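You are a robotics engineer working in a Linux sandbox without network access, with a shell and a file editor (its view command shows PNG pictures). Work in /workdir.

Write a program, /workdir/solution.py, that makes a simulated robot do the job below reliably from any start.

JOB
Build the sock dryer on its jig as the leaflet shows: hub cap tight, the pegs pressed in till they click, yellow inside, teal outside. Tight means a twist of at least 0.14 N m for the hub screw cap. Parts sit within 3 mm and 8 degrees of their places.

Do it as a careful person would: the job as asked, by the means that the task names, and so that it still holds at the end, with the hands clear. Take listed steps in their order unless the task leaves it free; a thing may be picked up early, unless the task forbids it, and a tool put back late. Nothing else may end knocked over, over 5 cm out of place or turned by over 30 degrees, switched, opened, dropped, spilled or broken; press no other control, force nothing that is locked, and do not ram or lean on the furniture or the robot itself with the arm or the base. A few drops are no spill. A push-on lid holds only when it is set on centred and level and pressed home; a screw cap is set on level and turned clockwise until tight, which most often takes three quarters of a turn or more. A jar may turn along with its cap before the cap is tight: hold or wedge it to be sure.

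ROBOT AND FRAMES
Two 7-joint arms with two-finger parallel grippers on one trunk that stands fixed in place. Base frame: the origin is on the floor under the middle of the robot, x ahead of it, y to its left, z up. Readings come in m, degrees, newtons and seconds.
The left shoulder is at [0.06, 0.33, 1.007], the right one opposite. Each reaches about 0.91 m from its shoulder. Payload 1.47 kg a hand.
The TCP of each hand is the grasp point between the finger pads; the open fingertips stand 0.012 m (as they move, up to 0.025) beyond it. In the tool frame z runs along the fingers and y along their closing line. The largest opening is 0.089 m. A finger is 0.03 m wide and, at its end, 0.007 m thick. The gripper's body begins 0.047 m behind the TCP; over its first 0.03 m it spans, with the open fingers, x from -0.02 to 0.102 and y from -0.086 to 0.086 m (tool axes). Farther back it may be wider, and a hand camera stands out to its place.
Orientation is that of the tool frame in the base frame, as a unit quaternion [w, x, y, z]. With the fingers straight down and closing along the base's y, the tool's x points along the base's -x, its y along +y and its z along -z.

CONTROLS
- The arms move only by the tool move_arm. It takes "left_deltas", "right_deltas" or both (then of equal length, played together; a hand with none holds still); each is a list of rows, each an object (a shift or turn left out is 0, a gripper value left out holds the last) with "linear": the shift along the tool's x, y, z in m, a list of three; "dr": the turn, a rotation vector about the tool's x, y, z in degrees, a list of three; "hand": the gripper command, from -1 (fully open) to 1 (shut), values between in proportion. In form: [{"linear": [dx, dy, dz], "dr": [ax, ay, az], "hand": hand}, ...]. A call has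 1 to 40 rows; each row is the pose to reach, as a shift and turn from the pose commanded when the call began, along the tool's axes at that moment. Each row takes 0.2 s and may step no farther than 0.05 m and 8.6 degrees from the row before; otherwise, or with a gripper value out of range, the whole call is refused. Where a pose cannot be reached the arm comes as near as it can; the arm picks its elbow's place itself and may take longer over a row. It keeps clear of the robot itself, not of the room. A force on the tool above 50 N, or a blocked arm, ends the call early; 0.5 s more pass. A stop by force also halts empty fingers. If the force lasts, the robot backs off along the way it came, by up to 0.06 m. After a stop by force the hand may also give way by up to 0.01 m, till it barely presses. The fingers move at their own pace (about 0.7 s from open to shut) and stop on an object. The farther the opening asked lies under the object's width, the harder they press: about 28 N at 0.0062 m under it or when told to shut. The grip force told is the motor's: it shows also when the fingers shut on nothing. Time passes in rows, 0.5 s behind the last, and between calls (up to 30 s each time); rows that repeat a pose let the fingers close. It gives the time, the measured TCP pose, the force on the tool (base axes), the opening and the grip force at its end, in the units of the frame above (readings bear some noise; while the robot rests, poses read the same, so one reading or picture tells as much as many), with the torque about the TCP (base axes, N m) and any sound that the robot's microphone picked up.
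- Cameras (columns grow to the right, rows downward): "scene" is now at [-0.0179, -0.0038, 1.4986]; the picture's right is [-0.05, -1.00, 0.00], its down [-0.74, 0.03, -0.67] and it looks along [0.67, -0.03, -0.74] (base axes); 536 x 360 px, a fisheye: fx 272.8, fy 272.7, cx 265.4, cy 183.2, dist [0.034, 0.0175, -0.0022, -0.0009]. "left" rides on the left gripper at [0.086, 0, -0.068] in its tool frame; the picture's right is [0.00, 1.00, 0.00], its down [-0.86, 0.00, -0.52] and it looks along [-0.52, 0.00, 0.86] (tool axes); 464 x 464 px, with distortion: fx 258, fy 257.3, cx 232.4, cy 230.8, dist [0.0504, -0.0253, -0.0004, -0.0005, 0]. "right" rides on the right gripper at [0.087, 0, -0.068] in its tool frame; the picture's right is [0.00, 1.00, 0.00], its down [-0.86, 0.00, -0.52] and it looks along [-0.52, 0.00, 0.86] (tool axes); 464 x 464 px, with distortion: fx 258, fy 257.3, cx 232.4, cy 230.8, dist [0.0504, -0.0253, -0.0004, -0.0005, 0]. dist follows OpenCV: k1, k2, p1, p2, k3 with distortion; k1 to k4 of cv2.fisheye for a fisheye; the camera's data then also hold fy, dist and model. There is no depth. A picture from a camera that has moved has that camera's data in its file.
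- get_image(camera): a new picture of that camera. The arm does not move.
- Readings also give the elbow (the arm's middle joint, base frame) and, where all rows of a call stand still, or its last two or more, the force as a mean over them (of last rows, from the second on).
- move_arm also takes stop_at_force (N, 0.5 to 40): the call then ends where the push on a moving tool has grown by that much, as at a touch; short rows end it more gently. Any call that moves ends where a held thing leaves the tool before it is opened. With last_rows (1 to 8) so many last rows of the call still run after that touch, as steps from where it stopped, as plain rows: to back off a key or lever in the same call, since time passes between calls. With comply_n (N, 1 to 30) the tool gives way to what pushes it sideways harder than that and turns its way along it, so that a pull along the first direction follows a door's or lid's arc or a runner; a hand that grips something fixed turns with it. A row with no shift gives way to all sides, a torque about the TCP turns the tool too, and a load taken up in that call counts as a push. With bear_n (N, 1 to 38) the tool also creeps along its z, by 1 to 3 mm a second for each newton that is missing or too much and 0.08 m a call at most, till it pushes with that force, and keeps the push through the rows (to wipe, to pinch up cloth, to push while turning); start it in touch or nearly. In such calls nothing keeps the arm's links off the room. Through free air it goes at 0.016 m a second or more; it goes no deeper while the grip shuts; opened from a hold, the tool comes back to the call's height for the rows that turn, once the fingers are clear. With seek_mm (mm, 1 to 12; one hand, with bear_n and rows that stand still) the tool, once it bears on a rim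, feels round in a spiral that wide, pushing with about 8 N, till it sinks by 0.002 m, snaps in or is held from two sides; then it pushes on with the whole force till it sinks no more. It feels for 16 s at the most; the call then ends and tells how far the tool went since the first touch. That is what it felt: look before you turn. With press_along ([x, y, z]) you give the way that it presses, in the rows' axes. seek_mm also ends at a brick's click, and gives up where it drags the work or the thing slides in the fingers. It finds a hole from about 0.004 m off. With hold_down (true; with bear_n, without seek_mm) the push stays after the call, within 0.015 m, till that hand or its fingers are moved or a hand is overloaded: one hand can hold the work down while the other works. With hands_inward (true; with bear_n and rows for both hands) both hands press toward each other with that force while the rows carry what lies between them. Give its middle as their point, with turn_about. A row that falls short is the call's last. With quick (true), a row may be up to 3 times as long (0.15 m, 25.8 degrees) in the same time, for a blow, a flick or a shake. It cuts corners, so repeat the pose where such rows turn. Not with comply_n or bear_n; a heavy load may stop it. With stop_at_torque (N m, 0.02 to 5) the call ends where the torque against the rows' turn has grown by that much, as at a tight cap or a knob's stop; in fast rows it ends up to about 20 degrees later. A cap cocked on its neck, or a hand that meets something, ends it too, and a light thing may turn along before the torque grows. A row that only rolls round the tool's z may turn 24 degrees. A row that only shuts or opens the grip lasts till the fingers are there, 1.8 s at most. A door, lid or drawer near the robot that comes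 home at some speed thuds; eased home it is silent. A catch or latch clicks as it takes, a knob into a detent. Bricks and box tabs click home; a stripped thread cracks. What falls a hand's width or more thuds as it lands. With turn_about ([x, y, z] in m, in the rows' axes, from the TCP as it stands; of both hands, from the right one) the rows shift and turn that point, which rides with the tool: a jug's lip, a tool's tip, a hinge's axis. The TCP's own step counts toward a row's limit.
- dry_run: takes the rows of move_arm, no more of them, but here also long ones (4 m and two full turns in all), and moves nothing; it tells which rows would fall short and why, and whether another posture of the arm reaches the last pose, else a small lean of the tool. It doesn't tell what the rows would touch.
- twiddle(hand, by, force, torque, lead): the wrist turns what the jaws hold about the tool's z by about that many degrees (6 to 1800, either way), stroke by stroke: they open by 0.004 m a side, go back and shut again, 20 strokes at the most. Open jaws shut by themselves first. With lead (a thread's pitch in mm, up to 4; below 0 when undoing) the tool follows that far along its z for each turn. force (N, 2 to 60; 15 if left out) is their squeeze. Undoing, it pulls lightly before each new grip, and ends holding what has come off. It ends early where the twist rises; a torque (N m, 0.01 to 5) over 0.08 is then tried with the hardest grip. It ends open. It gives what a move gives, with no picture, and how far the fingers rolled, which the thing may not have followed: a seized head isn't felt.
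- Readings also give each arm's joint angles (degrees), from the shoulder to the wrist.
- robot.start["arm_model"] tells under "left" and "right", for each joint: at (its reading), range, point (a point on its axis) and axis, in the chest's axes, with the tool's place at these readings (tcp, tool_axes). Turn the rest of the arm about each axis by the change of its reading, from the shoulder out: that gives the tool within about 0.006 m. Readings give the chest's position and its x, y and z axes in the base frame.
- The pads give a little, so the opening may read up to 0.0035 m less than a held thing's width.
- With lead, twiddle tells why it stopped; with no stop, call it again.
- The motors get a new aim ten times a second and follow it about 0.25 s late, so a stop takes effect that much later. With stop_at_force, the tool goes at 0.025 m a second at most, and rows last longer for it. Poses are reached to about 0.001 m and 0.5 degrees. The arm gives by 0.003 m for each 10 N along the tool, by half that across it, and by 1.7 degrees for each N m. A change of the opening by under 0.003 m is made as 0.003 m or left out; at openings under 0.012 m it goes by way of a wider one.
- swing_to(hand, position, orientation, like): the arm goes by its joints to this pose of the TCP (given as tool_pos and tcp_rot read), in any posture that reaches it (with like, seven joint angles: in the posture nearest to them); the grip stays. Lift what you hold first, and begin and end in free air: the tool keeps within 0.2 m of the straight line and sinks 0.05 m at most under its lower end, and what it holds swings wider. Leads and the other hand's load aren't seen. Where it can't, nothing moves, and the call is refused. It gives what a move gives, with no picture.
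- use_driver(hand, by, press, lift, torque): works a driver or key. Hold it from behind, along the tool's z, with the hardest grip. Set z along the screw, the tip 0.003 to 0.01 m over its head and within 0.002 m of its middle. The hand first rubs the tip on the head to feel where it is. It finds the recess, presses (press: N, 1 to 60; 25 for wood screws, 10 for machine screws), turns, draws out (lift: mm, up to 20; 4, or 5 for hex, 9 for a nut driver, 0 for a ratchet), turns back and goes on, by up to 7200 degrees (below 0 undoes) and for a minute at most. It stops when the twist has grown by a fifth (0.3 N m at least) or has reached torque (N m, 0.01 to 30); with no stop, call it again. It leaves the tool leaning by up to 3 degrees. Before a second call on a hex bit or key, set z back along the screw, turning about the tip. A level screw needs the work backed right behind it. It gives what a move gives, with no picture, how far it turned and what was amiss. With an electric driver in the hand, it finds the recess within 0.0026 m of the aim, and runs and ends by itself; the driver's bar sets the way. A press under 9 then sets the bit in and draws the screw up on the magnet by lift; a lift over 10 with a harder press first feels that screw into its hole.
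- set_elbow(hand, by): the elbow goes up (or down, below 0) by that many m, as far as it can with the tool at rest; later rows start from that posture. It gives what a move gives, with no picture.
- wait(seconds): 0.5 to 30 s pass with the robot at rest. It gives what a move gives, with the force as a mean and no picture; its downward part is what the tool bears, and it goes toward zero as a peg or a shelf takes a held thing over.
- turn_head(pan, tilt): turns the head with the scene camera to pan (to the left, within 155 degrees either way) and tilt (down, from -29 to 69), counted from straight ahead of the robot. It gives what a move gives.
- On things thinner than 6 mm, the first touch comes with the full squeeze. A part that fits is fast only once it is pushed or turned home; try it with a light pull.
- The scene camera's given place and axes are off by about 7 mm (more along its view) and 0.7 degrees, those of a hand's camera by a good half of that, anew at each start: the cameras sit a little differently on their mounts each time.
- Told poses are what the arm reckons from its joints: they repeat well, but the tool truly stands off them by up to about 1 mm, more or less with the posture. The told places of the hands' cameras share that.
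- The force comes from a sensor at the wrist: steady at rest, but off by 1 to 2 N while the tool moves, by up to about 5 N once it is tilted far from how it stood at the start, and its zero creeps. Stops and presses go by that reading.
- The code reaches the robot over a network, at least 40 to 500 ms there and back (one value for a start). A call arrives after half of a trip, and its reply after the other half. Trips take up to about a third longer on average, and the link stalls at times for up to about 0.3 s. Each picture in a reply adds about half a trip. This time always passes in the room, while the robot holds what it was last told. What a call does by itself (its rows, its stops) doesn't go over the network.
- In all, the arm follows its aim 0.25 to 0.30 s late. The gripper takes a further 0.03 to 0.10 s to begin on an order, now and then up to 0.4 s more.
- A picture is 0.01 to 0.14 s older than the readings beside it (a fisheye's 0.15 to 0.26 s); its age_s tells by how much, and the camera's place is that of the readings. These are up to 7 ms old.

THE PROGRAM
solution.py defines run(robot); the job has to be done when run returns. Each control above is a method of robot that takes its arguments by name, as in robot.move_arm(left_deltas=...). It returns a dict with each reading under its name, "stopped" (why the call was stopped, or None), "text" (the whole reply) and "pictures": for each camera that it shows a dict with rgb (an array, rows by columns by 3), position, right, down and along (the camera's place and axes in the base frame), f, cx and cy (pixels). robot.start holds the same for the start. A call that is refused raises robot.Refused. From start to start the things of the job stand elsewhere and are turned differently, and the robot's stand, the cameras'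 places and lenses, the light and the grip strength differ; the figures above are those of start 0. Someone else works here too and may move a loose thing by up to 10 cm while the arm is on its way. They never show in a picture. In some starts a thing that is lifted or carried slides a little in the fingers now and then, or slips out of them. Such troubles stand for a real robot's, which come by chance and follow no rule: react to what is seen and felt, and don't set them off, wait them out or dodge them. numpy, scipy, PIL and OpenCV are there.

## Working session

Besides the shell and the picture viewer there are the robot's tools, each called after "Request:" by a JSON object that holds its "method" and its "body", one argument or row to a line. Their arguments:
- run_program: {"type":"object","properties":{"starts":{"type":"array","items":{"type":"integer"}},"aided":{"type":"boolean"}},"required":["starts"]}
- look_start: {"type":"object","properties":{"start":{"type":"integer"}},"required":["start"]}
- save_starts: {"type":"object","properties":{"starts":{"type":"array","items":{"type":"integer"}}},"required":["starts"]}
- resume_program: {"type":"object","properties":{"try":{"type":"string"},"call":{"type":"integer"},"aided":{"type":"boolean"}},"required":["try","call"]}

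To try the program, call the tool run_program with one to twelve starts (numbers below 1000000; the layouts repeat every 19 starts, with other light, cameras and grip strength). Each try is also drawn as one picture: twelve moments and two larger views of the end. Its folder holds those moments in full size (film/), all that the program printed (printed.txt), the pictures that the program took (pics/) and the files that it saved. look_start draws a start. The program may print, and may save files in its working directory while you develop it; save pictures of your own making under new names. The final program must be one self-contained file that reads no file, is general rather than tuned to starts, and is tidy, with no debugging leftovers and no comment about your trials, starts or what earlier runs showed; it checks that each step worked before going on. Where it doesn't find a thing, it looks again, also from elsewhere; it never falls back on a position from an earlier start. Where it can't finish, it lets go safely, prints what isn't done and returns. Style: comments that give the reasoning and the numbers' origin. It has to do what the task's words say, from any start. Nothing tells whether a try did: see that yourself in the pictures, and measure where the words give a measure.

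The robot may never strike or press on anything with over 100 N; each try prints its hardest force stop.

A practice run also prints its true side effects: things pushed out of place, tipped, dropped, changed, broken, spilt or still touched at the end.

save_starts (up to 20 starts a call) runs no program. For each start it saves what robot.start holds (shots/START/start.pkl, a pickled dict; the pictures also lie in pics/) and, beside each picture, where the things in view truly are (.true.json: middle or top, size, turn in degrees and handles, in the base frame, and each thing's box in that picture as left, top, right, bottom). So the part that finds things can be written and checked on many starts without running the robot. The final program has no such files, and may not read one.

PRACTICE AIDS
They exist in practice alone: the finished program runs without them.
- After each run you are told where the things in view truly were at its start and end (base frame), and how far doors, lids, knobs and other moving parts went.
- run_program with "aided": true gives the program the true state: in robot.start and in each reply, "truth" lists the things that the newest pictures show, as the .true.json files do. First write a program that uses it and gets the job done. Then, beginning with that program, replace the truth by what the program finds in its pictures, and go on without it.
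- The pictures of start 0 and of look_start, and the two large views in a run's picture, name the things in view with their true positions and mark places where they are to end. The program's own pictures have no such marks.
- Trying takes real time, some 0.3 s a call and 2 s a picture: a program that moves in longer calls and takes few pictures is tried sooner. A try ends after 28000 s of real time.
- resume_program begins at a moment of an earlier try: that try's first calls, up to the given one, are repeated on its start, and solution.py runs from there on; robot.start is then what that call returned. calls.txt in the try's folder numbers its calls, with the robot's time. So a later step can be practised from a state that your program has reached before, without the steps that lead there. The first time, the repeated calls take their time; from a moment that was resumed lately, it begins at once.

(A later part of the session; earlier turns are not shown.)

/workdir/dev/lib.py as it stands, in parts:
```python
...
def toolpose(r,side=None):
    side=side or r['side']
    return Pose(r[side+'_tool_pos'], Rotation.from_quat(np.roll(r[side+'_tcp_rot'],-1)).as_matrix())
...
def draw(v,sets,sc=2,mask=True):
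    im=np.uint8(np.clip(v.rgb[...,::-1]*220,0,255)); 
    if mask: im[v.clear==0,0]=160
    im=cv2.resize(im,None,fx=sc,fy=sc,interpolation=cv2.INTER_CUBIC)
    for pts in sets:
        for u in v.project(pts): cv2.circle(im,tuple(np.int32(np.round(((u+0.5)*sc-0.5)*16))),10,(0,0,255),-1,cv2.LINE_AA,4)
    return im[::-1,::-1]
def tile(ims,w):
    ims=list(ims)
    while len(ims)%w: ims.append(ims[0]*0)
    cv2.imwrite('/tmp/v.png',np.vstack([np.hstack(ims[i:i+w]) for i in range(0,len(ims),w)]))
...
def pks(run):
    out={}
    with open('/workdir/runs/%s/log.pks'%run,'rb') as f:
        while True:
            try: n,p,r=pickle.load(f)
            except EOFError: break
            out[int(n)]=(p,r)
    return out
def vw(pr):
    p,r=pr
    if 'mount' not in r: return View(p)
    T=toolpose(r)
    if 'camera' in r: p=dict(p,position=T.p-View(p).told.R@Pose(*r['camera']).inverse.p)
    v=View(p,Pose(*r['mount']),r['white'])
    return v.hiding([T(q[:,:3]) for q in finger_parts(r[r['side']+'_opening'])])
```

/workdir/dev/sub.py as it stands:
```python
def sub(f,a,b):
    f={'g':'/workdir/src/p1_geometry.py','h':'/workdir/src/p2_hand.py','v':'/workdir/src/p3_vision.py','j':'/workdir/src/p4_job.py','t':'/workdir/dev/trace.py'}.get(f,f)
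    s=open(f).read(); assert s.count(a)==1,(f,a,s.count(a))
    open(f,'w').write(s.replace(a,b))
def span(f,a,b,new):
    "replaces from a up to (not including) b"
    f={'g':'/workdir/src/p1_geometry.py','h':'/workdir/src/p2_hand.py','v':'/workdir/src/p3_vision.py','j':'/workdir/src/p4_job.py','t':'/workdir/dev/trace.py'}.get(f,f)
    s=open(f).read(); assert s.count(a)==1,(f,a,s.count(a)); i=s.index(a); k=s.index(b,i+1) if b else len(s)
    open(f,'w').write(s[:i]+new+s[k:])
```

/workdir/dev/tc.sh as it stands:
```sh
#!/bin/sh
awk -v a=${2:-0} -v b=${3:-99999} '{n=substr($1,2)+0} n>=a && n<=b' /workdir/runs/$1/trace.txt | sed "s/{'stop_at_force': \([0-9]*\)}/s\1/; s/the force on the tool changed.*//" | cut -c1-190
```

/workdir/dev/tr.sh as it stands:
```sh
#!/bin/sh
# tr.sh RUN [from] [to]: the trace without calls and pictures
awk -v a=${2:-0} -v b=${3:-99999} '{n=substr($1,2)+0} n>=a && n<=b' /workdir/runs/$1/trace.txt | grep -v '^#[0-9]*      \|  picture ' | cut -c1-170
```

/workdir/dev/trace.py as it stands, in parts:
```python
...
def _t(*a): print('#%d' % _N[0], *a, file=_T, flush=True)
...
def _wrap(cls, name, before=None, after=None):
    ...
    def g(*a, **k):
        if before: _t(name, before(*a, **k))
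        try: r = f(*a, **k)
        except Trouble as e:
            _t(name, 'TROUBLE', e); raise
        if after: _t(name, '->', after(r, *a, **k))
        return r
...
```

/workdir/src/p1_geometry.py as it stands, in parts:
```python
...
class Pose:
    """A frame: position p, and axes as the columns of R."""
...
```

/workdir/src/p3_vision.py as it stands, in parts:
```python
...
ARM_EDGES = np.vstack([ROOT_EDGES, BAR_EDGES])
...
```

```bash
cd /workdir; for s in 39 43 44; do echo == $s; dev/tr.sh 020_start$s | grep -v 'STATE\|hub_shift\|calibrate\|  fit \|fit_one' | cut -c1-130 | awk '/hold/{ if ($0 !~ /[1-9]\.[0-9]/) next} {print}' ; done
```

```text
== 39
#57 survey -> t t t t y y y y y y t t a[898.1 274.9 729.9]/109.4 c[ 881.9 -198.6  729.6]/0.0 a[687.8 281.3 730.1]/70.3 a[515.3 232
#57 plan -> ('arm', 'left', '[515.3 232.  730.3]/79.2', 'slot -90', 'yaw 79', 'lean', 25, 0)
#61 measure -> (True, '[515.4 233.1 730. ]/79.2')
#75 lower -> 0.2 goal [710.1 -30.7 838.9]/-89.9
#80 plan -> ('arm', 'left', '[582.3 263.2 730. ]/83.9', 'slot 30', 'yaw 84', 'lean', 20, 0)
#85 measure -> (True, '[582.8 264.1 729.6]/83.8')
#98 lower -> -0.2 goal [762.5  60.9 837.7]/30.0
#103 plan -> ('arm', 'left', '[635.6 262.2 730.3]/85.3', 'slot -30', 'yaw 85', 'lean', 20, 0)
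#107 measure -> (True, '[635.1 262.7 729.7]/85.2')
#121 lower -> -0.0 goal [762.7  -0.2 838.3]/-30.0
#126 plan -> ('arm', 'left', '[687.8 281.3 730.1]/70.3', 'slot 90', 'yaw -110', 'lean', 0, 0)
#131 measure -> (True, '[687.7 281.2 730. ]/70.3')
#145 lower -> 0.7 goal [709.9  92.7 834.2]/-90.0
#150 plan -> None
#155 measure -> (True, '[781.9 298.2 729.5]/88.9')
#163 rake -> (True, '[727.6 298.3 729.6]/90.0', '[721.5 298.1 730.3]/88.9')
#163 plan -> ('arm', 'left', '[727.6 298.3 729.6]/90.0', 'slot -150', 'yaw -90', 'lean', 0, 0)
#167 measure -> (True, '[727.4 297.7 729.8]/90.0')
#181 lower -> -0.7 goal [657.4   0.9 834.9]/30.0
#186 plan -> None
#192 measure TROUBLE the arm is not where it was
#192 rake TROUBLE the arm is not where it was
#214 survey -> t t t y y t t y t y y y c[ 882.1 -198.8  729.6]/0.0 a[949.1 197.4 729.3]/110.8
#214 plan -> None
#214 rake -> (False, '[949.1 197.4 729.3]/110.8', '[789.4 255.5 729.3]/110.8')
#214 rake -> (False, '[949.1 197.4 729.3]/110.8', '[801.9 282.4 729.3]/110.8')
#214 rake -> (False, '[949.1 197.4 729.3]/110.8', '[818.9 306.7 729.3]/110.8')
#214 rake -> (False, '[949.1 197.4 729.3]/110.8', '[827.  241.9 729.3]/110.8')
#214 rake -> (False, '[949.1 197.4 729.3]/110.8', '[836.5 262.4 729.3]/110.8')
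#214 rake -> (False, '[949.1 197.4 729.3]/110.8', '[781.7 226.9 729.3]/110.8')
#214 rake -> (False, '[949.1 197.4 729.3]/110.8', '[839.8 327.6 729.3]/110.8')
#214 rake -> (False, '[949.1 197.4 729.3]/110.8', '[849.5 281.  729.3]/110.8')
#214 rake -> (False, '[949.1 197.4 729.3]/110.8', '[821.1 220.  729.3]/110.8')
#214 rake -> (False, '[949.1 197.4 729.3]/110.8', '[860.5 213.  729.3]/110.8')
#214 rake -> (False, '[949.1 197.4 729.3]/110.8', '[864.5 228.2 729.3]/110.8')
#214 rake -> (False, '[949.1 197.4 729.3]/110.8', '[865.6 297.  729.3]/110.8')
#214 rake -> (False, '[949.1 197.4 729.3]/110.8', '[871.2 242.4 729.3]/110.8')
#214 rake -> (False, '[949.1 197.4 729.3]/110.8', '[864.1 344.6 729.3]/110.8')
#214 rake -> (False, '[949.1 197.4 729.3]/110.8', '[880.2 255.3 729.3]/110.8')
#214 rake -> (False, '[949.1 197.4 729.3]/110.8', '[884.1 310.  729.3]/110.8')
#214 rake -> (False, '[949.1 197.4 729.3]/110.8', '[890.  207.8 729.3]/110.8')
#214 rake -> (False, '[949.1 197.4 729.3]/110.8', '[889.1 197.4 729.3]/110.8')
#214 rake -> (False, '[949.1 197.4 729.3]/110.8', '[859.1 197.4 729.3]/110.8')
#214 rake -> (False, '[949.1 197.4 729.3]/110.8', '[891.3 266.3 729.3]/110.8')
#214 rake -> (False, '[949.1 197.4 729.3]/110.8', '[892.7 217.9 729.3]/110.8')
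#214 rake -> (False, '[949.1 197.4 729.3]/110.8', '[890.  187.  729.3]/110.8')
#214 rake -> (False, '[949.1 197.4 729.3]/110.8', '[897.2 227.4 729.3]/110.8')
#214 rake -> (False, '[949.1 197.4 729.3]/110.8', '[903.2 236.  729.3]/110.8')
#214 rake -> (False, '[949.1 197.4 729.3]/110.8', '[892.7 176.9 729.3]/110.8')
#214 rake -> (False, '[949.1 197.4 729.3]/110.8', '[904.1 275.3 729.3]/110.8')
#214 rake -> (False, '[949.1 197.4 729.3]/110.8', '[891.  357.2 729.3]/110.8')
#214 rake -> (False, '[949.1 197.4 729.3]/110.8', '[819.1 197.4 729.3]/110.8')
#214 rake -> (False, '[949.1 197.4 729.3]/110.8', '[909.7 204.3 729.3]/110.8')
#214 rake -> (False, '[949.1 197.4 729.3]/110.8', '[909.1 197.4 729.3]/110.8')
#214 rake -> (False, '[949.1 197.4 729.3]/110.8', '[779.1 197.4 729.3]/110.8')
#214 rake -> (False, '[949.1 197.4 729.3]/110.8', '[910.5 243.4 729.3]/110.8')
#214 rake -> (False, '[949.1 197.4 729.3]/110.8', '[911.5 211.1 729.3]/110.8')
#214 rake -> (False, '[949.1 197.4 729.3]/110.8', '[909.7 190.5 729.3]/110.8')
#214 rake -> (False, '[949.1 197.4 729.3]/110.8', '[914.5 217.4 729.3]/110.8')
#214 rake -> (False, '[949.1 197.4 729.3]/110.8', '[904.7 319.6 729.3]/110.8')
#214 rake -> (False, '[949.1 197.4 729.3]/110.8', '[911.5 183.7 729.3]/110.8')
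#214 rake -> (False, '[949.1 197.4 729.3]/110.8', '[897.2 167.4 729.3]/110.8')
#214 rake -> (False, '[949.1 197.4 729.3]/110.8', '[918.5 223.1 729.3]/110.8')
#214 rake -> (False, '[949.1 197.4 729.3]/110.8', '[914.5 177.4 729.3]/110.8')
#214 rake -> (False, '[949.1 197.4 729.3]/110.8', '[860.5 181.8 729.3]/110.8')
#214 rake -> (False, '[949.1 197.4 729.3]/110.8', '[919.1 249.4 729.3]/110.8')
#214 drag -> (False, '[949.1 197.4 729.3]/110.8', '[917.1 281.5 729.3]/110.8')
#214 rake -> (False, '[949.1 197.4 729.3]/110.8', '[918.3 282.  729.3]/110.8')
#214 rake -> (False, '[949.1 197.4 729.3]/110.8', '[923.4 228.  729.3]/110.8')
#214 rake -> (False, '[949.1 197.4 729.3]/110.8', '[903.2 158.8 729.3]/110.8')
#214 rake -> (False, '[949.1 197.4 729.3]/110.8', '[924.5 201.7 729.3]/110.8')
#214 rake -> (False, '[949.1 197.4 729.3]/110.8', '[924.1 197.4 729.3]/110.8')
#214 rake -> (False, '[949.1 197.4 729.3]/110.8', '[918.5 171.7 729.3]/110.8')
#214 rake -> (False, '[949.1 197.4 729.3]/110.8', '[925.6 206.  729.3]/110.8')
#214 rake -> (False, '[949.1 197.4 729.3]/110.8', '[924.5 193.1 729.3]/110.8')
#214 drag -> (False, '[949.1 197.4 729.3]/110.8', '[924.2 262.8 729.3]/110.8')
#214 rake -> (False, '[949.1 197.4 729.3]/110.8', '[927.5 209.9 729.3]/110.8')
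#214 rake -> (False, '[949.1 197.4 729.3]/110.8', '[925.6 188.9 729.3]/110.8')
#214 rake -> (False, '[949.1 197.4 729.3]/110.8', '[910.5 151.4 729.3]/110.8')
#214 rake -> (False, '[949.1 197.4 729.3]/110.8', '[929.1 232.  729.3]/110.8')
#214 rake -> (False, '[949.1 197.4 729.3]/110.8', '[930.  213.5 729.3]/110.8')
#214 rake -> (False, '[949.1 197.4 729.3]/110.8', '[927.5 184.9 729.3]/110.8')
#214 rake -> (False, '[949.1 197.4 729.3]/110.8', '[928.6 253.8 729.3]/110.8')
#214 rake -> (False, '[949.1 197.4 729.3]/110.8', '[923.4 166.8 729.3]/110.8')
#214 drag -> (False, '[949.1 197.4 729.3]/110.8', '[931.3 244.1 729.3]/110.8')
#214 rake -> (False, '[949.1 197.4 729.3]/110.8', '[933.  216.6 729.3]/110.8')
#214 rake -> (False, '[949.1 197.4 729.3]/110.8', '[930.  181.3 729.3]/110.8')
#214 rake -> (False, '[949.1 197.4 729.3]/110.8', '[919.1 145.4 729.3]/110.8')
#214 rake -> (False, '[949.1 197.4 729.3]/110.8', '[935.4 235.  729.3]/110.8')
#214 rake -> (False, '[949.1 197.4 729.3]/110.8', '[936.6 219.1 729.3]/110.8')
#214 rake -> (False, '[949.1 197.4 729.3]/110.8', '[933.  178.3 729.3]/110.8')
#214 rake -> (False, '[949.1 197.4 729.3]/110.8', '[929.1 162.8 729.3]/110.8')
#214 drag -> (False, '[949.1 197.4 729.3]/110.8', '[938.4 225.4 729.3]/110.8')
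#214 rake -> (False, '[949.1 197.4 729.3]/110.8', '[926.5 325.4 729.3]/110.8')
#214 rake -> (False, '[949.1 197.4 729.3]/110.8', '[933.5 286.  729.3]/110.8')
#214 rake -> (False, '[949.1 197.4 729.3]/110.8', '[940.6 220.9 729.3]/110.8')
#214 rake -> (False, '[949.1 197.4 729.3]/110.8', '[919.6 364.8 729.3]/110.8')
#214 rake -> (False, '[949.1 197.4 729.3]/110.8', '[938.7 256.5 729.3]/110.8')
#214 rake -> (False, '[949.1 197.4 729.3]/110.8', '[936.6 175.8 729.3]/110.8')
#214 rake -> (False, '[949.1 197.4 729.3]/110.8', '[942.2 236.8 729.3]/110.8')
#214 rake -> (False, '[949.1 197.4 729.3]/110.8', '[864.5 166.6 729.3]/110.8')
#214 rake -> (False, '[949.1 197.4 729.3]/110.8', '[928.6 141.  729.3]/110.8')
#214 rake -> (False, '[949.1 197.4 729.3]/110.8', '[944.8 222.  729.3]/110.8')
#214 rake -> (False, '[949.1 197.4 729.3]/110.8', '[935.4 159.8 729.3]/110.8')
#214 rake -> (False, '[949.1 197.4 729.3]/110.8', '[940.6 173.9 729.3]/110.8')
#214 rake -> (False, '[949.1 197.4 729.3]/110.8', '[949.1 237.4 729.3]/110.8')
#214 rake -> (False, '[949.1 197.4 729.3]/110.8', '[949.1 257.4 729.3]/110.8')
#214 rake -> (False, '[949.1 197.4 729.3]/110.8', '[821.1 174.8 729.3]/110.8')
#214 rake -> (False, '[949.1 197.4 729.3]/110.8', '[942.2 158.  729.3]/110.8')
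#214 rake -> (False, '[949.1 197.4 729.3]/110.8', '[944.8 172.8 729.3]/110.8')
#214 rake -> (False, '[949.1 197.4 729.3]/110.8', '[938.7 138.3 729.3]/110.8')
#234 survey -> t t t t y y y t y y y t c[ 881.9 -198.6  729.6]/0.0 a[949.2 197.3 729.5]/110.9
#234 plan -> None
#234 rake -> (False, '[949.2 197.3 729.5]/110.9', '[789.4 255.4 729.5]/110.9')
#234 rake -> (False, '[949.2 197.3 729.5]/110.9', '[801.9 282.3 729.5]/110.9')
#234 rake -> (False, '[949.2 197.3 729.5]/110.9', '[818.9 306.5 729.5]/110.9')
#234 rake -> (False, '[949.2 197.3 729.5]/110.9', '[827.  241.7 729.5]/110.9')
#234 rake -> (False, '[949.2 197.3 729.5]/110.9', '[836.6 262.3 729.5]/110.9')
#234 rake -> (False, '[949.2 197.3 729.5]/110.9', '[781.7 226.8 729.5]/110.9')
#234 rake -> (False, '[949.2 197.3 729.5]/110.9', '[839.9 327.5 729.5]/110.9')
#234 rake -> (False, '[949.2 197.3 729.5]/110.9', '[849.6 280.8 729.5]/110.9')
#234 rake -> (False, '[949.2 197.3 729.5]/110.9', '[821.1 219.8 729.5]/110.9')
#234 rake -> (False, '[949.2 197.3 729.5]/110.9', '[860.5 212.9 729.5]/110.9')
#234 rake -> (False, '[949.2 197.3 729.5]/110.9', '[864.6 228.1 729.5]/110.9')
#234 rake -> (False, '[949.2 197.3 729.5]/110.9', '[865.6 296.9 729.5]/110.9')
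#234 rake -> (False, '[949.2 197.3 729.5]/110.9', '[871.2 242.3 729.5]/110.9')
#234 rake -> (False, '[949.2 197.3 729.5]/110.9', '[864.2 344.5 729.5]/110.9')
#234 rake -> (False, '[949.2 197.3 729.5]/110.9', '[880.2 255.1 729.5]/110.9')
#234 rake -> (False, '[949.2 197.3 729.5]/110.9', '[884.2 309.9 729.5]/110.9')
#234 rake -> (False, '[949.2 197.3 729.5]/110.9', '[890.1 207.7 729.5]/110.9')
#234 rake -> (False, '[949.2 197.3 729.5]/110.9', '[889.2 197.3 729.5]/110.9')
#234 rake -> (False, '[949.2 197.3 729.5]/110.9', '[859.2 197.3 729.5]/110.9')
#234 rake -> (False, '[949.2 197.3 729.5]/110.9', '[891.3 266.2 729.5]/110.9')
#234 rake -> (False, '[949.2 197.3 729.5]/110.9', '[892.8 217.8 729.5]/110.9')
#234 rake -> (False, '[949.2 197.3 729.5]/110.9', '[890.1 186.9 729.5]/110.9')
#234 rake -> (False, '[949.2 197.3 729.5]/110.9', '[897.2 227.3 729.5]/110.9')
#234 rake -> (False, '[949.2 197.3 729.5]/110.9', '[903.2 235.8 729.5]/110.9')
#234 rake -> (False, '[949.2 197.3 729.5]/110.9', '[892.8 176.8 729.5]/110.9')
#234 rake -> (False, '[949.2 197.3 729.5]/110.9', '[904.2 275.2 729.5]/110.9')
#234 rake -> (False, '[949.2 197.3 729.5]/110.9', '[891.  357.  729.5]/110.9')
#234 rake -> (False, '[949.2 197.3 729.5]/110.9', '[819.2 197.3 729.5]/110.9')
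#234 rake -> (False, '[949.2 197.3 729.5]/110.9', '[909.8 204.2 729.5]/110.9')
#234 rake -> (False, '[949.2 197.3 729.5]/110.9', '[909.2 197.3 729.5]/110.9')
#234 rake -> (False, '[949.2 197.3 729.5]/110.9', '[910.6 243.2 729.5]/110.9')
#234 rake -> (False, '[949.2 197.3 729.5]/110.9', '[779.2 197.3 729.5]/110.9')
#234 rake -> (False, '[949.2 197.3 729.5]/110.9', '[911.6 211.  729.5]/110.9')
#234 rake -> (False, '[949.2 197.3 729.5]/110.9', '[909.8 190.3 729.5]/110.9')
#234 rake -> (False, '[949.2 197.3 729.5]/110.9', '[914.5 217.3 729.5]/110.9')
#234 rake -> (False, '[949.2 197.3 729.5]/110.9', '[904.7 319.4 729.5]/110.9')
#234 rake -> (False, '[949.2 197.3 729.5]/110.9', '[911.6 183.6 729.5]/110.9')
#234 rake -> (False, '[949.2 197.3 729.5]/110.9', '[897.2 167.3 729.5]/110.9')
#234 rake -> (False, '[949.2 197.3 729.5]/110.9', '[918.5 223.  729.5]/110.9')
#234 rake -> (False, '[949.2 197.3 729.5]/110.9', '[914.5 177.3 729.5]/110.9')
#234 rake -> (False, '[949.2 197.3 729.5]/110.9', '[860.5 181.6 729.5]/110.9')
#234 rake -> (False, '[949.2 197.3 729.5]/110.9', '[919.2 249.2 729.5]/110.9')
#234 drag -> (False, '[949.2 197.3 729.5]/110.9', '[917.1 281.4 729.5]/110.9')
#234 rake -> (False, '[949.2 197.3 729.5]/110.9', '[918.4 281.8 729.5]/110.9')
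#234 rake -> (False, '[949.2 197.3 729.5]/110.9', '[923.4 227.9 729.5]/110.9')
#234 rake -> (False, '[949.2 197.3 729.5]/110.9', '[924.5 201.6 729.5]/110.9')
#234 rake -> (False, '[949.2 197.3 729.5]/110.9', '[903.2 158.7 729.5]/110.9')
#234 rake -> (False, '[949.2 197.3 729.5]/110.9', '[924.2 197.3 729.5]/110.9')
#234 rake -> (False, '[949.2 197.3 729.5]/110.9', '[918.5 171.6 729.5]/110.9')
#234 rake -> (False, '[949.2 197.3 729.5]/110.9', '[925.7 205.8 729.5]/110.9')
#234 rake -> (False, '[949.2 197.3 729.5]/110.9', '[924.5 192.9 729.5]/110.9')
#234 drag -> (False, '[949.2 197.3 729.5]/110.9', '[924.2 262.7 729.5]/110.9')
#234 rake -> (False, '[949.2 197.3 729.5]/110.9', '[927.5 209.8 729.5]/110.9')
#234 rake -> (False, '[949.2 197.3 729.5]/110.9', '[925.7 188.7 729.5]/110.9')
#234 rake -> (False, '[949.2 197.3 729.5]/110.9', '[910.6 151.3 729.5]/110.9')
#234 rake -> (False, '[949.2 197.3 729.5]/110.9', '[929.2 231.9 729.5]/110.9')
#234 rake -> (False, '[949.2 197.3 729.5]/110.9', '[930.  213.3 729.5]/110.9')
#234 rake -> (False, '[949.2 197.3 729.5]/110.9', '[927.5 184.8 729.5]/110.9')
#234 rake -> (False, '[949.2 197.3 729.5]/110.9', '[928.6 253.7 729.5]/110.9')
#234 rake -> (False, '[949.2 197.3 729.5]/110.9', '[923.4 166.6 729.5]/110.9')
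#234 drag -> (False, '[949.2 197.3 729.5]/110.9', '[931.3 244.  729.5]/110.9')
#234 rake -> (False, '[949.2 197.3 729.5]/110.9', '[933.1 216.4 729.5]/110.9')
#234 rake -> (False, '[949.2 197.3 729.5]/110.9', '[930.  181.2 729.5]/110.9')
#234 rake -> (False, '[949.2 197.3 729.5]/110.9', '[919.2 145.3 729.5]/110.9')
#234 rake -> (False, '[949.2 197.3 729.5]/110.9', '[935.5 234.9 729.5]/110.9')
#234 rake -> (False, '[949.2 197.3 729.5]/110.9', '[936.7 218.9 729.5]/110.9')
#234 rake -> (False, '[949.2 197.3 729.5]/110.9', '[933.1 178.1 729.5]/110.9')
#234 rake -> (False, '[949.2 197.3 729.5]/110.9', '[929.2 162.6 729.5]/110.9')
#234 drag -> (False, '[949.2 197.3 729.5]/110.9', '[938.5 225.3 729.5]/110.9')
#234 rake -> (False, '[949.2 197.3 729.5]/110.9', '[926.6 325.3 729.5]/110.9')
#234 rake -> (False, '[949.2 197.3 729.5]/110.9', '[933.5 285.9 729.5]/110.9')
#234 rake -> (False, '[949.2 197.3 729.5]/110.9', '[940.6 220.8 729.5]/110.9')
#234 rake -> (False, '[949.2 197.3 729.5]/110.9', '[919.6 364.7 729.5]/110.9')
#234 rake -> (False, '[949.2 197.3 729.5]/110.9', '[938.7 256.4 729.5]/110.9')
#234 rake -> (False, '[949.2 197.3 729.5]/110.9', '[936.7 175.6 729.5]/110.9')
#234 rake -> (False, '[949.2 197.3 729.5]/110.9', '[942.2 236.7 729.5]/110.9')
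#234 rake -> (False, '[949.2 197.3 729.5]/110.9', '[864.6 166.5 729.5]/110.9')
#234 rake -> (False, '[949.2 197.3 729.5]/110.9', '[928.6 140.9 729.5]/110.9')
#234 rake -> (False, '[949.2 197.3 729.5]/110.9', '[944.8 221.9 729.5]/110.9')
#234 rake -> (False, '[949.2 197.3 729.5]/110.9', '[935.5 159.7 729.5]/110.9')
#234 rake -> (False, '[949.2 197.3 729.5]/110.9', '[940.6 173.8 729.5]/110.9')
#234 rake -> (False, '[949.2 197.3 729.5]/110.9', '[949.2 237.3 729.5]/110.9')
#234 rake -> (False, '[949.2 197.3 729.5]/110.9', '[949.2 257.3 729.5]/110.9')
#234 rake -> (False, '[949.2 197.3 729.5]/110.9', '[942.2 157.9 729.5]/110.9')
#234 rake -> (False, '[949.2 197.3 729.5]/110.9', '[821.1 174.7 729.5]/110.9')
#234 rake -> (False, '[949.2 197.3 729.5]/110.9', '[944.8 172.7 729.5]/110.9')
#234 rake -> (False, '[949.2 197.3 729.5]/110.9', '[938.7 138.2 729.5]/110.9')
#254 survey -> t t t t y y t y y y t y c[ 882.1 -198.7  729.6]/0.0 a[949.2 197.4 729.2]/110.8
#254 plan -> None
#254 rake -> (False, '[949.2 197.4 729.2]/110.8', '[789.5 255.5 729.2]/110.8')
#254 rake -> (False, '[949.2 197.4 729.2]/110.8', '[802.  282.4 729.2]/110.8')
#254 rake -> (False, '[949.2 197.4 729.2]/110.8', '[819.  306.7 729.2]/110.8')
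#254 rake -> (False, '[949.2 197.4 729.2]/110.8', '[827.  241.9 729.2]/110.8')
#254 rake -> (False, '[949.2 197.4 729.2]/110.8', '[836.6 262.4 729.2]/110.8')
#254 rake -> (False, '[949.2 197.4 729.2]/110.8', '[781.8 226.9 729.2]/110.8')
#254 rake -> (False, '[949.2 197.4 729.2]/110.8', '[839.9 327.6 729.2]/110.8')
#254 rake -> (False, '[949.2 197.4 729.2]/110.8', '[849.6 281.  729.2]/110.8')
#254 rake -> (False, '[949.2 197.4 729.2]/110.8', '[821.2 220.  729.2]/110.8')
#254 rake -> (False, '[949.2 197.4 729.2]/110.8', '[860.6 213.  729.2]/110.8')
#254 rake -> (False, '[949.2 197.4 729.2]/110.8', '[864.6 228.2 729.2]/110.8')
#254 rake -> (False, '[949.2 197.4 729.2]/110.8', '[865.6 297.  729.2]/110.8')
#254 rake -> (False, '[949.2 197.4 729.2]/110.8', '[871.3 242.4 729.2]/110.8')
#254 rake -> (False, '[949.2 197.4 729.2]/110.8', '[864.2 344.6 729.2]/110.8')
#254 rake -> (False, '[949.2 197.4 729.2]/110.8', '[880.3 255.3 729.2]/110.8')
#254 rake -> (False, '[949.2 197.4 729.2]/110.8', '[884.2 310.  729.2]/110.8')
#254 rake -> (False, '[949.2 197.4 729.2]/110.8', '[890.1 207.8 729.2]/110.8')
#254 rake -> (False, '[949.2 197.4 729.2]/110.8', '[889.2 197.4 729.2]/110.8')
#254 rake -> (False, '[949.2 197.4 729.2]/110.8', '[859.2 197.4 729.2]/110.8')
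#254 rake -> (False, '[949.2 197.4 729.2]/110.8', '[891.4 266.3 729.2]/110.8')
#254 rake -> (False, '[949.2 197.4 729.2]/110.8', '[892.8 217.9 729.2]/110.8')
#254 rake -> (False, '[949.2 197.4 729.2]/110.8', '[890.1 187.  729.2]/110.8')
#254 rake -> (False, '[949.2 197.4 729.2]/110.8', '[897.2 227.4 729.2]/110.8')
#254 rake -> (False, '[949.2 197.4 729.2]/110.8', '[903.2 236.  729.2]/110.8')
#254 rake -> (False, '[949.2 197.4 729.2]/110.8', '[892.8 176.9 729.2]/110.8')
#254 rake -> (False, '[949.2 197.4 729.2]/110.8', '[904.2 275.3 729.2]/110.8')
#254 rake -> (False, '[949.2 197.4 729.2]/110.8', '[819.2 197.4 729.2]/110.8')
#254 rake -> (False, '[949.2 197.4 729.2]/110.8', '[891.1 357.1 729.2]/110.8')
#254 rake -> (False, '[949.2 197.4 729.2]/110.8', '[909.8 204.3 729.2]/110.8')
#254 rake -> (False, '[949.2 197.4 729.2]/110.8', '[909.2 197.4 729.2]/110.8')
#254 rake -> (False, '[949.2 197.4 729.2]/110.8', '[779.2 197.4 729.2]/110.8')
#254 rake -> (False, '[949.2 197.4 729.2]/110.8', '[910.6 243.4 729.2]/110.8')
#254 rake -> (False, '[949.2 197.4 729.2]/110.8', '[911.6 211.1 729.2]/110.8')
#254 rake -> (False, '[949.2 197.4 729.2]/110.8', '[909.8 190.5 729.2]/110.8')
#254 rake -> (False, '[949.2 197.4 729.2]/110.8', '[914.6 217.4 729.2]/110.8')
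#254 rake -> (False, '[949.2 197.4 729.2]/110.8', '[904.7 319.6 729.2]/110.8')
#254 rake -> (False, '[949.2 197.4 729.2]/110.8', '[911.6 183.7 729.2]/110.8')
#254 rake -> (False, '[949.2 197.4 729.2]/110.8', '[897.2 167.4 729.2]/110.8')
#254 rake -> (False, '[949.2 197.4 729.2]/110.8', '[918.6 223.1 729.2]/110.8')
#254 rake -> (False, '[949.2 197.4 729.2]/110.8', '[914.6 177.4 729.2]/110.8')
#254 rake -> (False, '[949.2 197.4 729.2]/110.8', '[860.6 181.8 729.2]/110.8')
#254 rake -> (False, '[949.2 197.4 729.2]/110.8', '[919.2 249.4 729.2]/110.8')
#254 drag -> (False, '[949.2 197.4 729.2]/110.8', '[917.2 281.5 729.2]/110.8')
#254 rake -> (False, '[949.2 197.4 729.2]/110.8', '[918.4 282.  729.2]/110.8')
#254 rake -> (False, '[949.2 197.4 729.2]/110.8', '[923.5 228.  729.2]/110.8')
#254 rake -> (False, '[949.2 197.4 729.2]/110.8', '[903.2 158.8 729.2]/110.8')
#254 rake -> (False, '[949.2 197.4 729.2]/110.8', '[924.6 201.7 729.2]/110.8')
#254 rake -> (False, '[949.2 197.4 729.2]/110.8', '[924.2 197.4 729.2]/110.8')
#254 rake -> (False, '[949.2 197.4 729.2]/110.8', '[918.6 171.7 729.2]/110.8')
#254 rake -> (False, '[949.2 197.4 729.2]/110.8', '[925.7 206.  729.2]/110.8')
#254 rake -> (False, '[949.2 197.4 729.2]/110.8', '[924.6 193.1 729.2]/110.8')
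#254 drag -> (False, '[949.2 197.4 729.2]/110.8', '[924.3 262.8 729.2]/110.8')
#254 rake -> (False, '[949.2 197.4 729.2]/110.8', '[927.6 209.9 729.2]/110.8')
#254 rake -> (False, '[949.2 197.4 729.2]/110.8', '[925.7 188.9 729.2]/110.8')
#254 rake -> (False, '[949.2 197.4 729.2]/110.8', '[910.6 151.4 729.2]/110.8')
#254 rake -> (False, '[949.2 197.4 729.2]/110.8', '[929.2 232.  729.2]/110.8')
#254 rake -> (False, '[949.2 197.4 729.2]/110.8', '[930.1 213.5 729.2]/110.8')
#254 rake -> (False, '[949.2 197.4 729.2]/110.8', '[927.6 184.9 729.2]/110.8')
#254 rake -> (False, '[949.2 197.4 729.2]/110.8', '[928.7 253.8 729.2]/110.8')
#254 rake -> (False, '[949.2 197.4 729.2]/110.8', '[923.5 166.8 729.2]/110.8')
#254 drag -> (False, '[949.2 197.4 729.2]/110.8', '[931.4 244.1 729.2]/110.8')
#254 rake -> (False, '[949.2 197.4 729.2]/110.8', '[933.1 216.6 729.2]/110.8')
#254 rake -> (False, '[949.2 197.4 729.2]/110.8', '[930.1 181.3 729.2]/110.8')
#254 rake -> (False, '[949.2 197.4 729.2]/110.8', '[919.2 145.4 729.2]/110.8')
#254 rake -> (False, '[949.2 197.4 729.2]/110.8', '[935.5 235.  729.2]/110.8')
#254 rake -> (False, '[949.2 197.4 729.2]/110.8', '[936.7 219.1 729.2]/110.8')
#254 rake -> (False, '[949.2 197.4 729.2]/110.8', '[933.1 178.2 729.2]/110.8')
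#254 rake -> (False, '[949.2 197.4 729.2]/110.8', '[929.2 162.8 729.2]/110.8')
#254 drag -> (False, '[949.2 197.4 729.2]/110.8', '[938.5 225.4 729.2]/110.8')
#254 rake -> (False, '[949.2 197.4 729.2]/110.8', '[926.6 325.4 729.2]/110.8')
#254 rake -> (False, '[949.2 197.4 729.2]/110.8', '[933.6 286.  729.2]/110.8')
#254 rake -> (False, '[949.2 197.4 729.2]/110.8', '[940.7 220.9 729.2]/110.8')
#254 rake -> (False, '[949.2 197.4 729.2]/110.8', '[919.7 364.8 729.2]/110.8')
#254 rake -> (False, '[949.2 197.4 729.2]/110.8', '[938.8 256.5 729.2]/110.8')
#254 rake -> (False, '[949.2 197.4 729.2]/110.8', '[936.7 175.8 729.2]/110.8')
#254 rake -> (False, '[949.2 197.4 729.2]/110.8', '[942.3 236.8 729.2]/110.8')
#254 rake -> (False, '[949.2 197.4 729.2]/110.8', '[864.6 166.6 729.2]/110.8')
#254 rake -> (False, '[949.2 197.4 729.2]/110.8', '[928.7 141.  729.2]/110.8')
#254 rake -> (False, '[949.2 197.4 729.2]/110.8', '[944.9 222.  729.2]/110.8')
#254 rake -> (False, '[949.2 197.4 729.2]/110.8', '[935.5 159.8 729.2]/110.8')
#254 rake -> (False, '[949.2 197.4 729.2]/110.8', '[940.7 173.9 729.2]/110.8')
#254 rake -> (False, '[949.2 197.4 729.2]/110.8', '[949.2 237.4 729.2]/110.8')
#254 rake -> (False, '[949.2 197.4 729.2]/110.8', '[821.2 174.8 729.2]/110.8')
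#254 rake -> (False, '[949.2 197.4 729.2]/110.8', '[949.2 257.4 729.2]/110.8')
#254 rake -> (False, '[949.2 197.4 729.2]/110.8', '[942.3 158.  729.2]/110.8')
#254 rake -> (False, '[949.2 197.4 729.2]/110.8', '[944.9 172.8 729.2]/110.8')
#254 rake -> (False, '[949.2 197.4 729.2]/110.8', '[938.8 138.3 729.2]/110.8')
== 43
#57 survey -> t t y y t t y y y y t t a[541.3 230.  729.7]/77.9 a[732.4 286.7 729.7]/96.1 a[672.1 265.2 729.8]/92.6 c[ 856.9 -133.
#57 plan -> ('arm', 'left', '[541.3 230.  729.7]/77.9', 'slot -90', 'yaw 78', 'lean', 25, 0)
#61 measure -> (True, '[541.4 230.9 729.7]/77.9')
#75 lower -> 0.1 goal [709.8 -30.8 838.4]/-90.0
#80 plan -> ('arm', 'left', '[617.6 239.2 729.4]/92.4', 'slot 30', 'yaw 92', 'lean', 20, 0)
#85 measure -> (True, '[617.6 239.8 729.5]/92.4')
#98 lower -> -0.3 goal [762.5  60.9 837.8]/29.9
#103 plan -> ('arm', 'left', '[672.1 265.2 729.8]/92.6', 'slot -30', 'yaw 93', 'lean', 20, 0)
#107 measure -> (True, '[672.2 266.  729.2]/92.5')
#117 hold [-0.4  0.1  1.7] [-0.   4.  -0.1]
#120 lower -> -0.6 goal [761.1   0.8 839.2]/-30.2
#125 plan -> ('arm', 'left', '[732.4 286.7 729.7]/96.1', 'slot 90', 'yaw -84', 'lean', 0, 0)
#130 measure -> (True, '[732.7 287.  729.4]/96.0')
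#144 lower -> 0.6 goal [709.9  91.7 833.4]/-90.1
#149 plan -> ('arm', 'left', '[783.9 273.6 729.9]/94.4', 'slot -150', 'yaw -86', 'lean', 10, 0)
#155 measure -> (True, '[784.3 273.7 729.4]/94.4')
#166 hold [ 0.9 -0.1 -1.4] [ 0.  -0.8  0.1]
#169 lower -> -1.0 goal [657.7   0.8 837.4]/29.9
#174 plan -> None
#174 rake -> (False, '[901.6 193.1 729.4]/116.4', '[754.4 278.1 729.4]/116.4')
#174 rake -> (False, '[901.6 193.1 729.4]/116.4', '[741.8 251.3 729.4]/116.4')
#174 rake -> (False, '[901.6 193.1 729.4]/116.4', '[771.3 302.4 729.4]/116.4')
#174 rake -> (False, '[901.6 193.1 729.4]/116.4', '[789.  258.1 729.4]/116.4')
#174 rake -> (False, '[901.6 193.1 729.4]/116.4', '[792.3 323.3 729.4]/116.4')
#174 rake -> (False, '[901.6 193.1 729.4]/116.4', '[802.  276.7 729.4]/116.4')
#174 rake -> (False, '[901.6 193.1 729.4]/116.4', '[779.4 237.6 729.4]/116.4')
#174 rake -> (False, '[901.6 193.1 729.4]/116.4', '[818.  292.7 729.4]/116.4')
#174 rake -> (False, '[901.6 193.1 729.4]/116.4', '[823.6 238.1 729.4]/116.4')
#174 rake -> (False, '[901.6 193.1 729.4]/116.4', '[816.6 340.3 729.4]/116.4')
#174 rake -> (False, '[901.6 193.1 729.4]/116.4', '[734.2 222.6 729.4]/116.4')
#174 rake -> (False, '[901.6 193.1 729.4]/116.4', '[832.6 251.  729.4]/116.4')
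#174 rake -> (False, '[901.6 193.1 729.4]/116.4', '[836.6 305.7 729.4]/116.4')
#174 rake -> (False, '[901.6 193.1 729.4]/116.4', '[843.7 262.1 729.4]/116.4')
#174 rake -> (False, '[901.6 193.1 729.4]/116.4', '[849.6 223.1 729.4]/116.4')
#174 rake -> (False, '[901.6 193.1 729.4]/116.4', '[817.  223.9 729.4]/116.4')
#174 rake -> (False, '[901.6 193.1 729.4]/116.4', '[855.6 231.7 729.4]/116.4')
#174 rake -> (False, '[901.6 193.1 729.4]/116.4', '[856.6 271.1 729.4]/116.4')
#174 rake -> (False, '[901.6 193.1 729.4]/116.4', '[843.4 352.9 729.4]/116.4')
#174 rake -> (False, '[901.6 193.1 729.4]/116.4', '[863.  239.1 729.4]/116.4')
#174 drag -> (False, '[901.6 193.1 729.4]/116.4', '[861.6 273.7 729.4]/116.4')
#174 rake -> (False, '[901.6 193.1 729.4]/116.4', '[845.2 213.6 729.4]/116.4')
#174 rake -> (False, '[901.6 193.1 729.4]/116.4', '[857.1 315.3 729.4]/116.4')
#174 rake -> (False, '[901.6 193.1 729.4]/116.4', '[773.6 215.7 729.4]/116.4')
#174 rake -> (False, '[901.6 193.1 729.4]/116.4', '[866.9 213.1 729.4]/116.4')
#174 rake -> (False, '[901.6 193.1 729.4]/116.4', '[864.  206.8 729.4]/116.4')
#174 rake -> (False, '[901.6 193.1 729.4]/116.4', '[870.9 218.8 729.4]/116.4')
#174 drag -> (False, '[901.6 193.1 729.4]/116.4', '[870.4 255.8 729.4]/116.4')
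#174 rake -> (False, '[901.6 193.1 729.4]/116.4', '[871.6 245.1 729.4]/116.4')
#174 rake -> (False, '[901.6 193.1 729.4]/116.4', '[870.8 277.7 729.4]/116.4')
#174 rake -> (False, '[901.6 193.1 729.4]/116.4', '[875.9 223.8 729.4]/116.4')
#174 rake -> (False, '[901.6 193.1 729.4]/116.4', '[878.1 201.7 729.4]/116.4')
#180 measure -> (True, '[901.9 193.2 729.6]/116.4')
#188 rake -> (True, '[886.3 191.4 729.5]/111.9', '[877.  197.5 729.4]/116.4')
#188 plan -> None
#192 measure -> (True, '[886.4 191.6 729.6]/111.9')
#195 rake TROUBLE the left hand was stopped on its way
#218 survey -> t t t y y y y y y t t t a[749.5 242.2 729.4]/90.0 c[ 857.  -133.1  729.1]/0.0
#218 plan -> ('arm', 'left', '[749.5 242.2 729.4]/90.0', 'slot 150', 'yaw -90', 'lean', 0, 0)
#222 measure -> (True, '[749.8 242.4 729.4]/90.0')
#228 hold [-1.2  0.1  0.9] [-0.   0.2  0.1]
== 44
#42 survey -> t t y y t y t y y t t y c[755.8 453.6 729.6]/0.0 a[313.5 705.8 729.5]/134.7 a[525.8 748.  730.3]/139.3 a[278.7 604.2
#42 plan -> ('arm', 'left', '[201.8 526.7 730.4]/114.1', 'slot -105', 'yaw 114', 'lean', 0, 0)
#46 measure -> (True, '[201.5 526.6 729.4]/114.3')
#60 lower -> -0.1 goal [465.5 463.8 834.4]/-105.1
#65 plan -> ('arm', 'left', '[278.7 604.2 730.2]/135.7', 'slot 135', 'yaw -44', 'lean', 0, 0)
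#69 measure -> (True, '[278.8 604.1 729.8]/135.8')
#82 lower -> 0.2 goal [437.7 566.  834.2]/-45.1
#87 plan -> ('arm', 'left', '[328.4 612.9 730. ]/129.9', 'slot -45', 'yaw 130', 'lean', 0, 0)
#91 measure -> (True, '[328.2 612.8 729.9]/130.0')
```

```bash
cd /workdir
python3 - <<'E'
exec(open('/workdir/dev/sub.py').read())
sub('t',"        if after: _t(name, '->', after(r, *a, **k))","        if after and not (r is False and name in ('rake', 'drag')): _t(name, '->', after(r, *a, **k))")
E
sed -i "s/| cut -c1-170/| grep -v '(False, ' | cut -c1-150/" dev/tr.sh
dev/tr.sh 020_start43 226 | tail -6; dev/tc.sh 020_start43 193 196; dev/tr.sh 020_start44 96; for s in 47 52 56; do echo == $s; dev/tr.sh 020_start$s | grep  'TROUBLE\|rake\|drag\|survey' | sed 's/ [ty]\b//g'| cut -c1-150 | head -7; done; dev/tc.sh 020_start47 173; dev/tc.sh 020_start56 261
cat > /tmp/a.py <<'E'
exec(open('/workdir/dev/lib.py').read())
ims=[]
for run,ns in (('020_start43',(228,232)),('020_start44',(97,101))):
    L=pks(run)
    for n in ns:
        n=min(L,key=lambda k:abs(k-n)); v=vw(L[n]); r=L[n][1]
        ims.append(draw(v,[(toolpose(r)*Pose(*r['held'][1:]))(ARM_EDGES[:,:3])],2,False)[::-1,::-1][:,264:664])
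tile(ims,4)
E
python3 /tmp/a.py
```

```text
#228   fit [0. 0. 0. 0. 0. 0.] 0.96 0.83
#228 hold [-1.2  0.1  0.9] [-0.   0.2  0.1]
#232   fit [1.1 0.  0.1 0.  1.1 0.3] 0.53 0.62
#232   fit [0. 0. 0. 0. 0. 0.] 0.73 0.80
#232 hub_shift TROUBLE the arm does not lie in the fingers as it should
#232 fit_one TROUBLE the arm does not lie in the fingers as it should
#193      move_ l 4  [906.5 222.6 789.6] F [ 0.5 -0.3  0.1] Tz 0.03 w 0.05 
#194      move_ l 7 s6 [906.5 222.6 760.2] F [ 0.3 -0.4  0.2] Tz 0.04 w 0.05 
#195      move_ l 35 s6 [762.7 306.1 760. ] F [ 0.6 -0.2  0. ] Tz 0.02 w 0.05 ['stopped in row 35 (left hand): 
#195 rake TROUBLE the left hand was stopped on its way
#195 fit_one TROUBLE the left hand was stopped on its way
#196      move_ l 2  [762.8 306.3 800.3] F [ 0.5 -0.2  0.1] Tz 0.03 w 0.05 
#97   fit [ 0.   0.  -0.4  0.   0.   0. ] 0.93 0.63
#97   fit [0. 0. 0. 0. 0. 0.] 1.00 0.47
#97 hold [ 0.   0.  -0.4] [0. 0. 0.]
#101   fit [ 2.   0.3  0.8  0.  -1.2  0.3] 0.09 0.55
#101   fit [0. 0. 0. 0. 0. 0.] 0.09 0.38
#101 hub_shift TROUBLE the arm does not lie in the fingers as it should
#101 fit_one TROUBLE the arm does not lie in the fingers as it should
== 47
#57 survey -> a[728.8 293.2 730.1]/90.9 a[768.6 288.7 730.3]/88.4 a[572.9 160.2 730.1]/94.5 a[611.6 251.1 729.8]/91.8 c[ 831.3
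#165 rake TROUBLE the arm did not follow the fingers
#165 fit_one TROUBLE the arm did not follow the fingers
#176 survey TROUBLE swing_to was refused: it found no way there; nothing moved
== 52
#57 survey -> a[848.6 225.4 730.3]/83.8 a[714.8 258.4 730.4]/90.2 c[ 836.5 -187.   729.8]/0.0 a[775.3 201.7 730.3]/86.0 a[553.
#164 rake -> (True, '[822.2 240.2 730.1]/79.8', '[817.9 251.1 730.3]/83.8')
#164 fit_one TROUBLE no arm lies where it can be taken
#185 survey -> a[822.5 240.2 730.4]/79.8 c[ 836.5 -187.1  729.8]/0.0 a[775.4 201.8 730.4]/86.0
#185 fit_one TROUBLE no arm lies where it can be taken
#205 survey -> a[822.5 240.2 730. ]/79.7 c[ 836.6 -187.   729.8]/0.0 a[775.6 201.7 730.4]/86.0
#205 fit_one TROUBLE no arm lies where it can be taken
== 56
#57 survey -> a[702.4 308.7 729.2]/79.1 a[526.5 241.1 729.1]/69.3 c[ 874.7 -130.5  729. ]/0.0 a[666.7 264.3 729.1]/90.0 a[852.
#189 rake -> (True, '[729.9 281.4 728.8]/89.9', '[722.2 280.7 729.2]/90.4')
#212 fit_one TROUBLE no cap lies where it can be taken
#233 survey -> c[ 874.7 -130.5  729. ]/0.0
#233 fit_one TROUBLE no cap lies where it can be taken
#253 survey -> c[ 874.6 -130.5  729. ]/0.0
#253 fit_one TROUBLE no cap lies where it can be taken
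#173      swing r 0  [ 864.1 -182.7  948.9] F [0.5 1.  0.4] Tz -0.07 w 0.0888 
#175   picture right
#176 survey TROUBLE swing_to was refused: it found no way there; nothing moved
#261      swing r 0  [ 864.3 -182.9  948.1] F [ 0.9  0.6 -0.1] Tz -0.05 w 0.0887 
#263   picture right
#264 survey TROUBLE swing_to was refused: it found no way there; nothing moved
```

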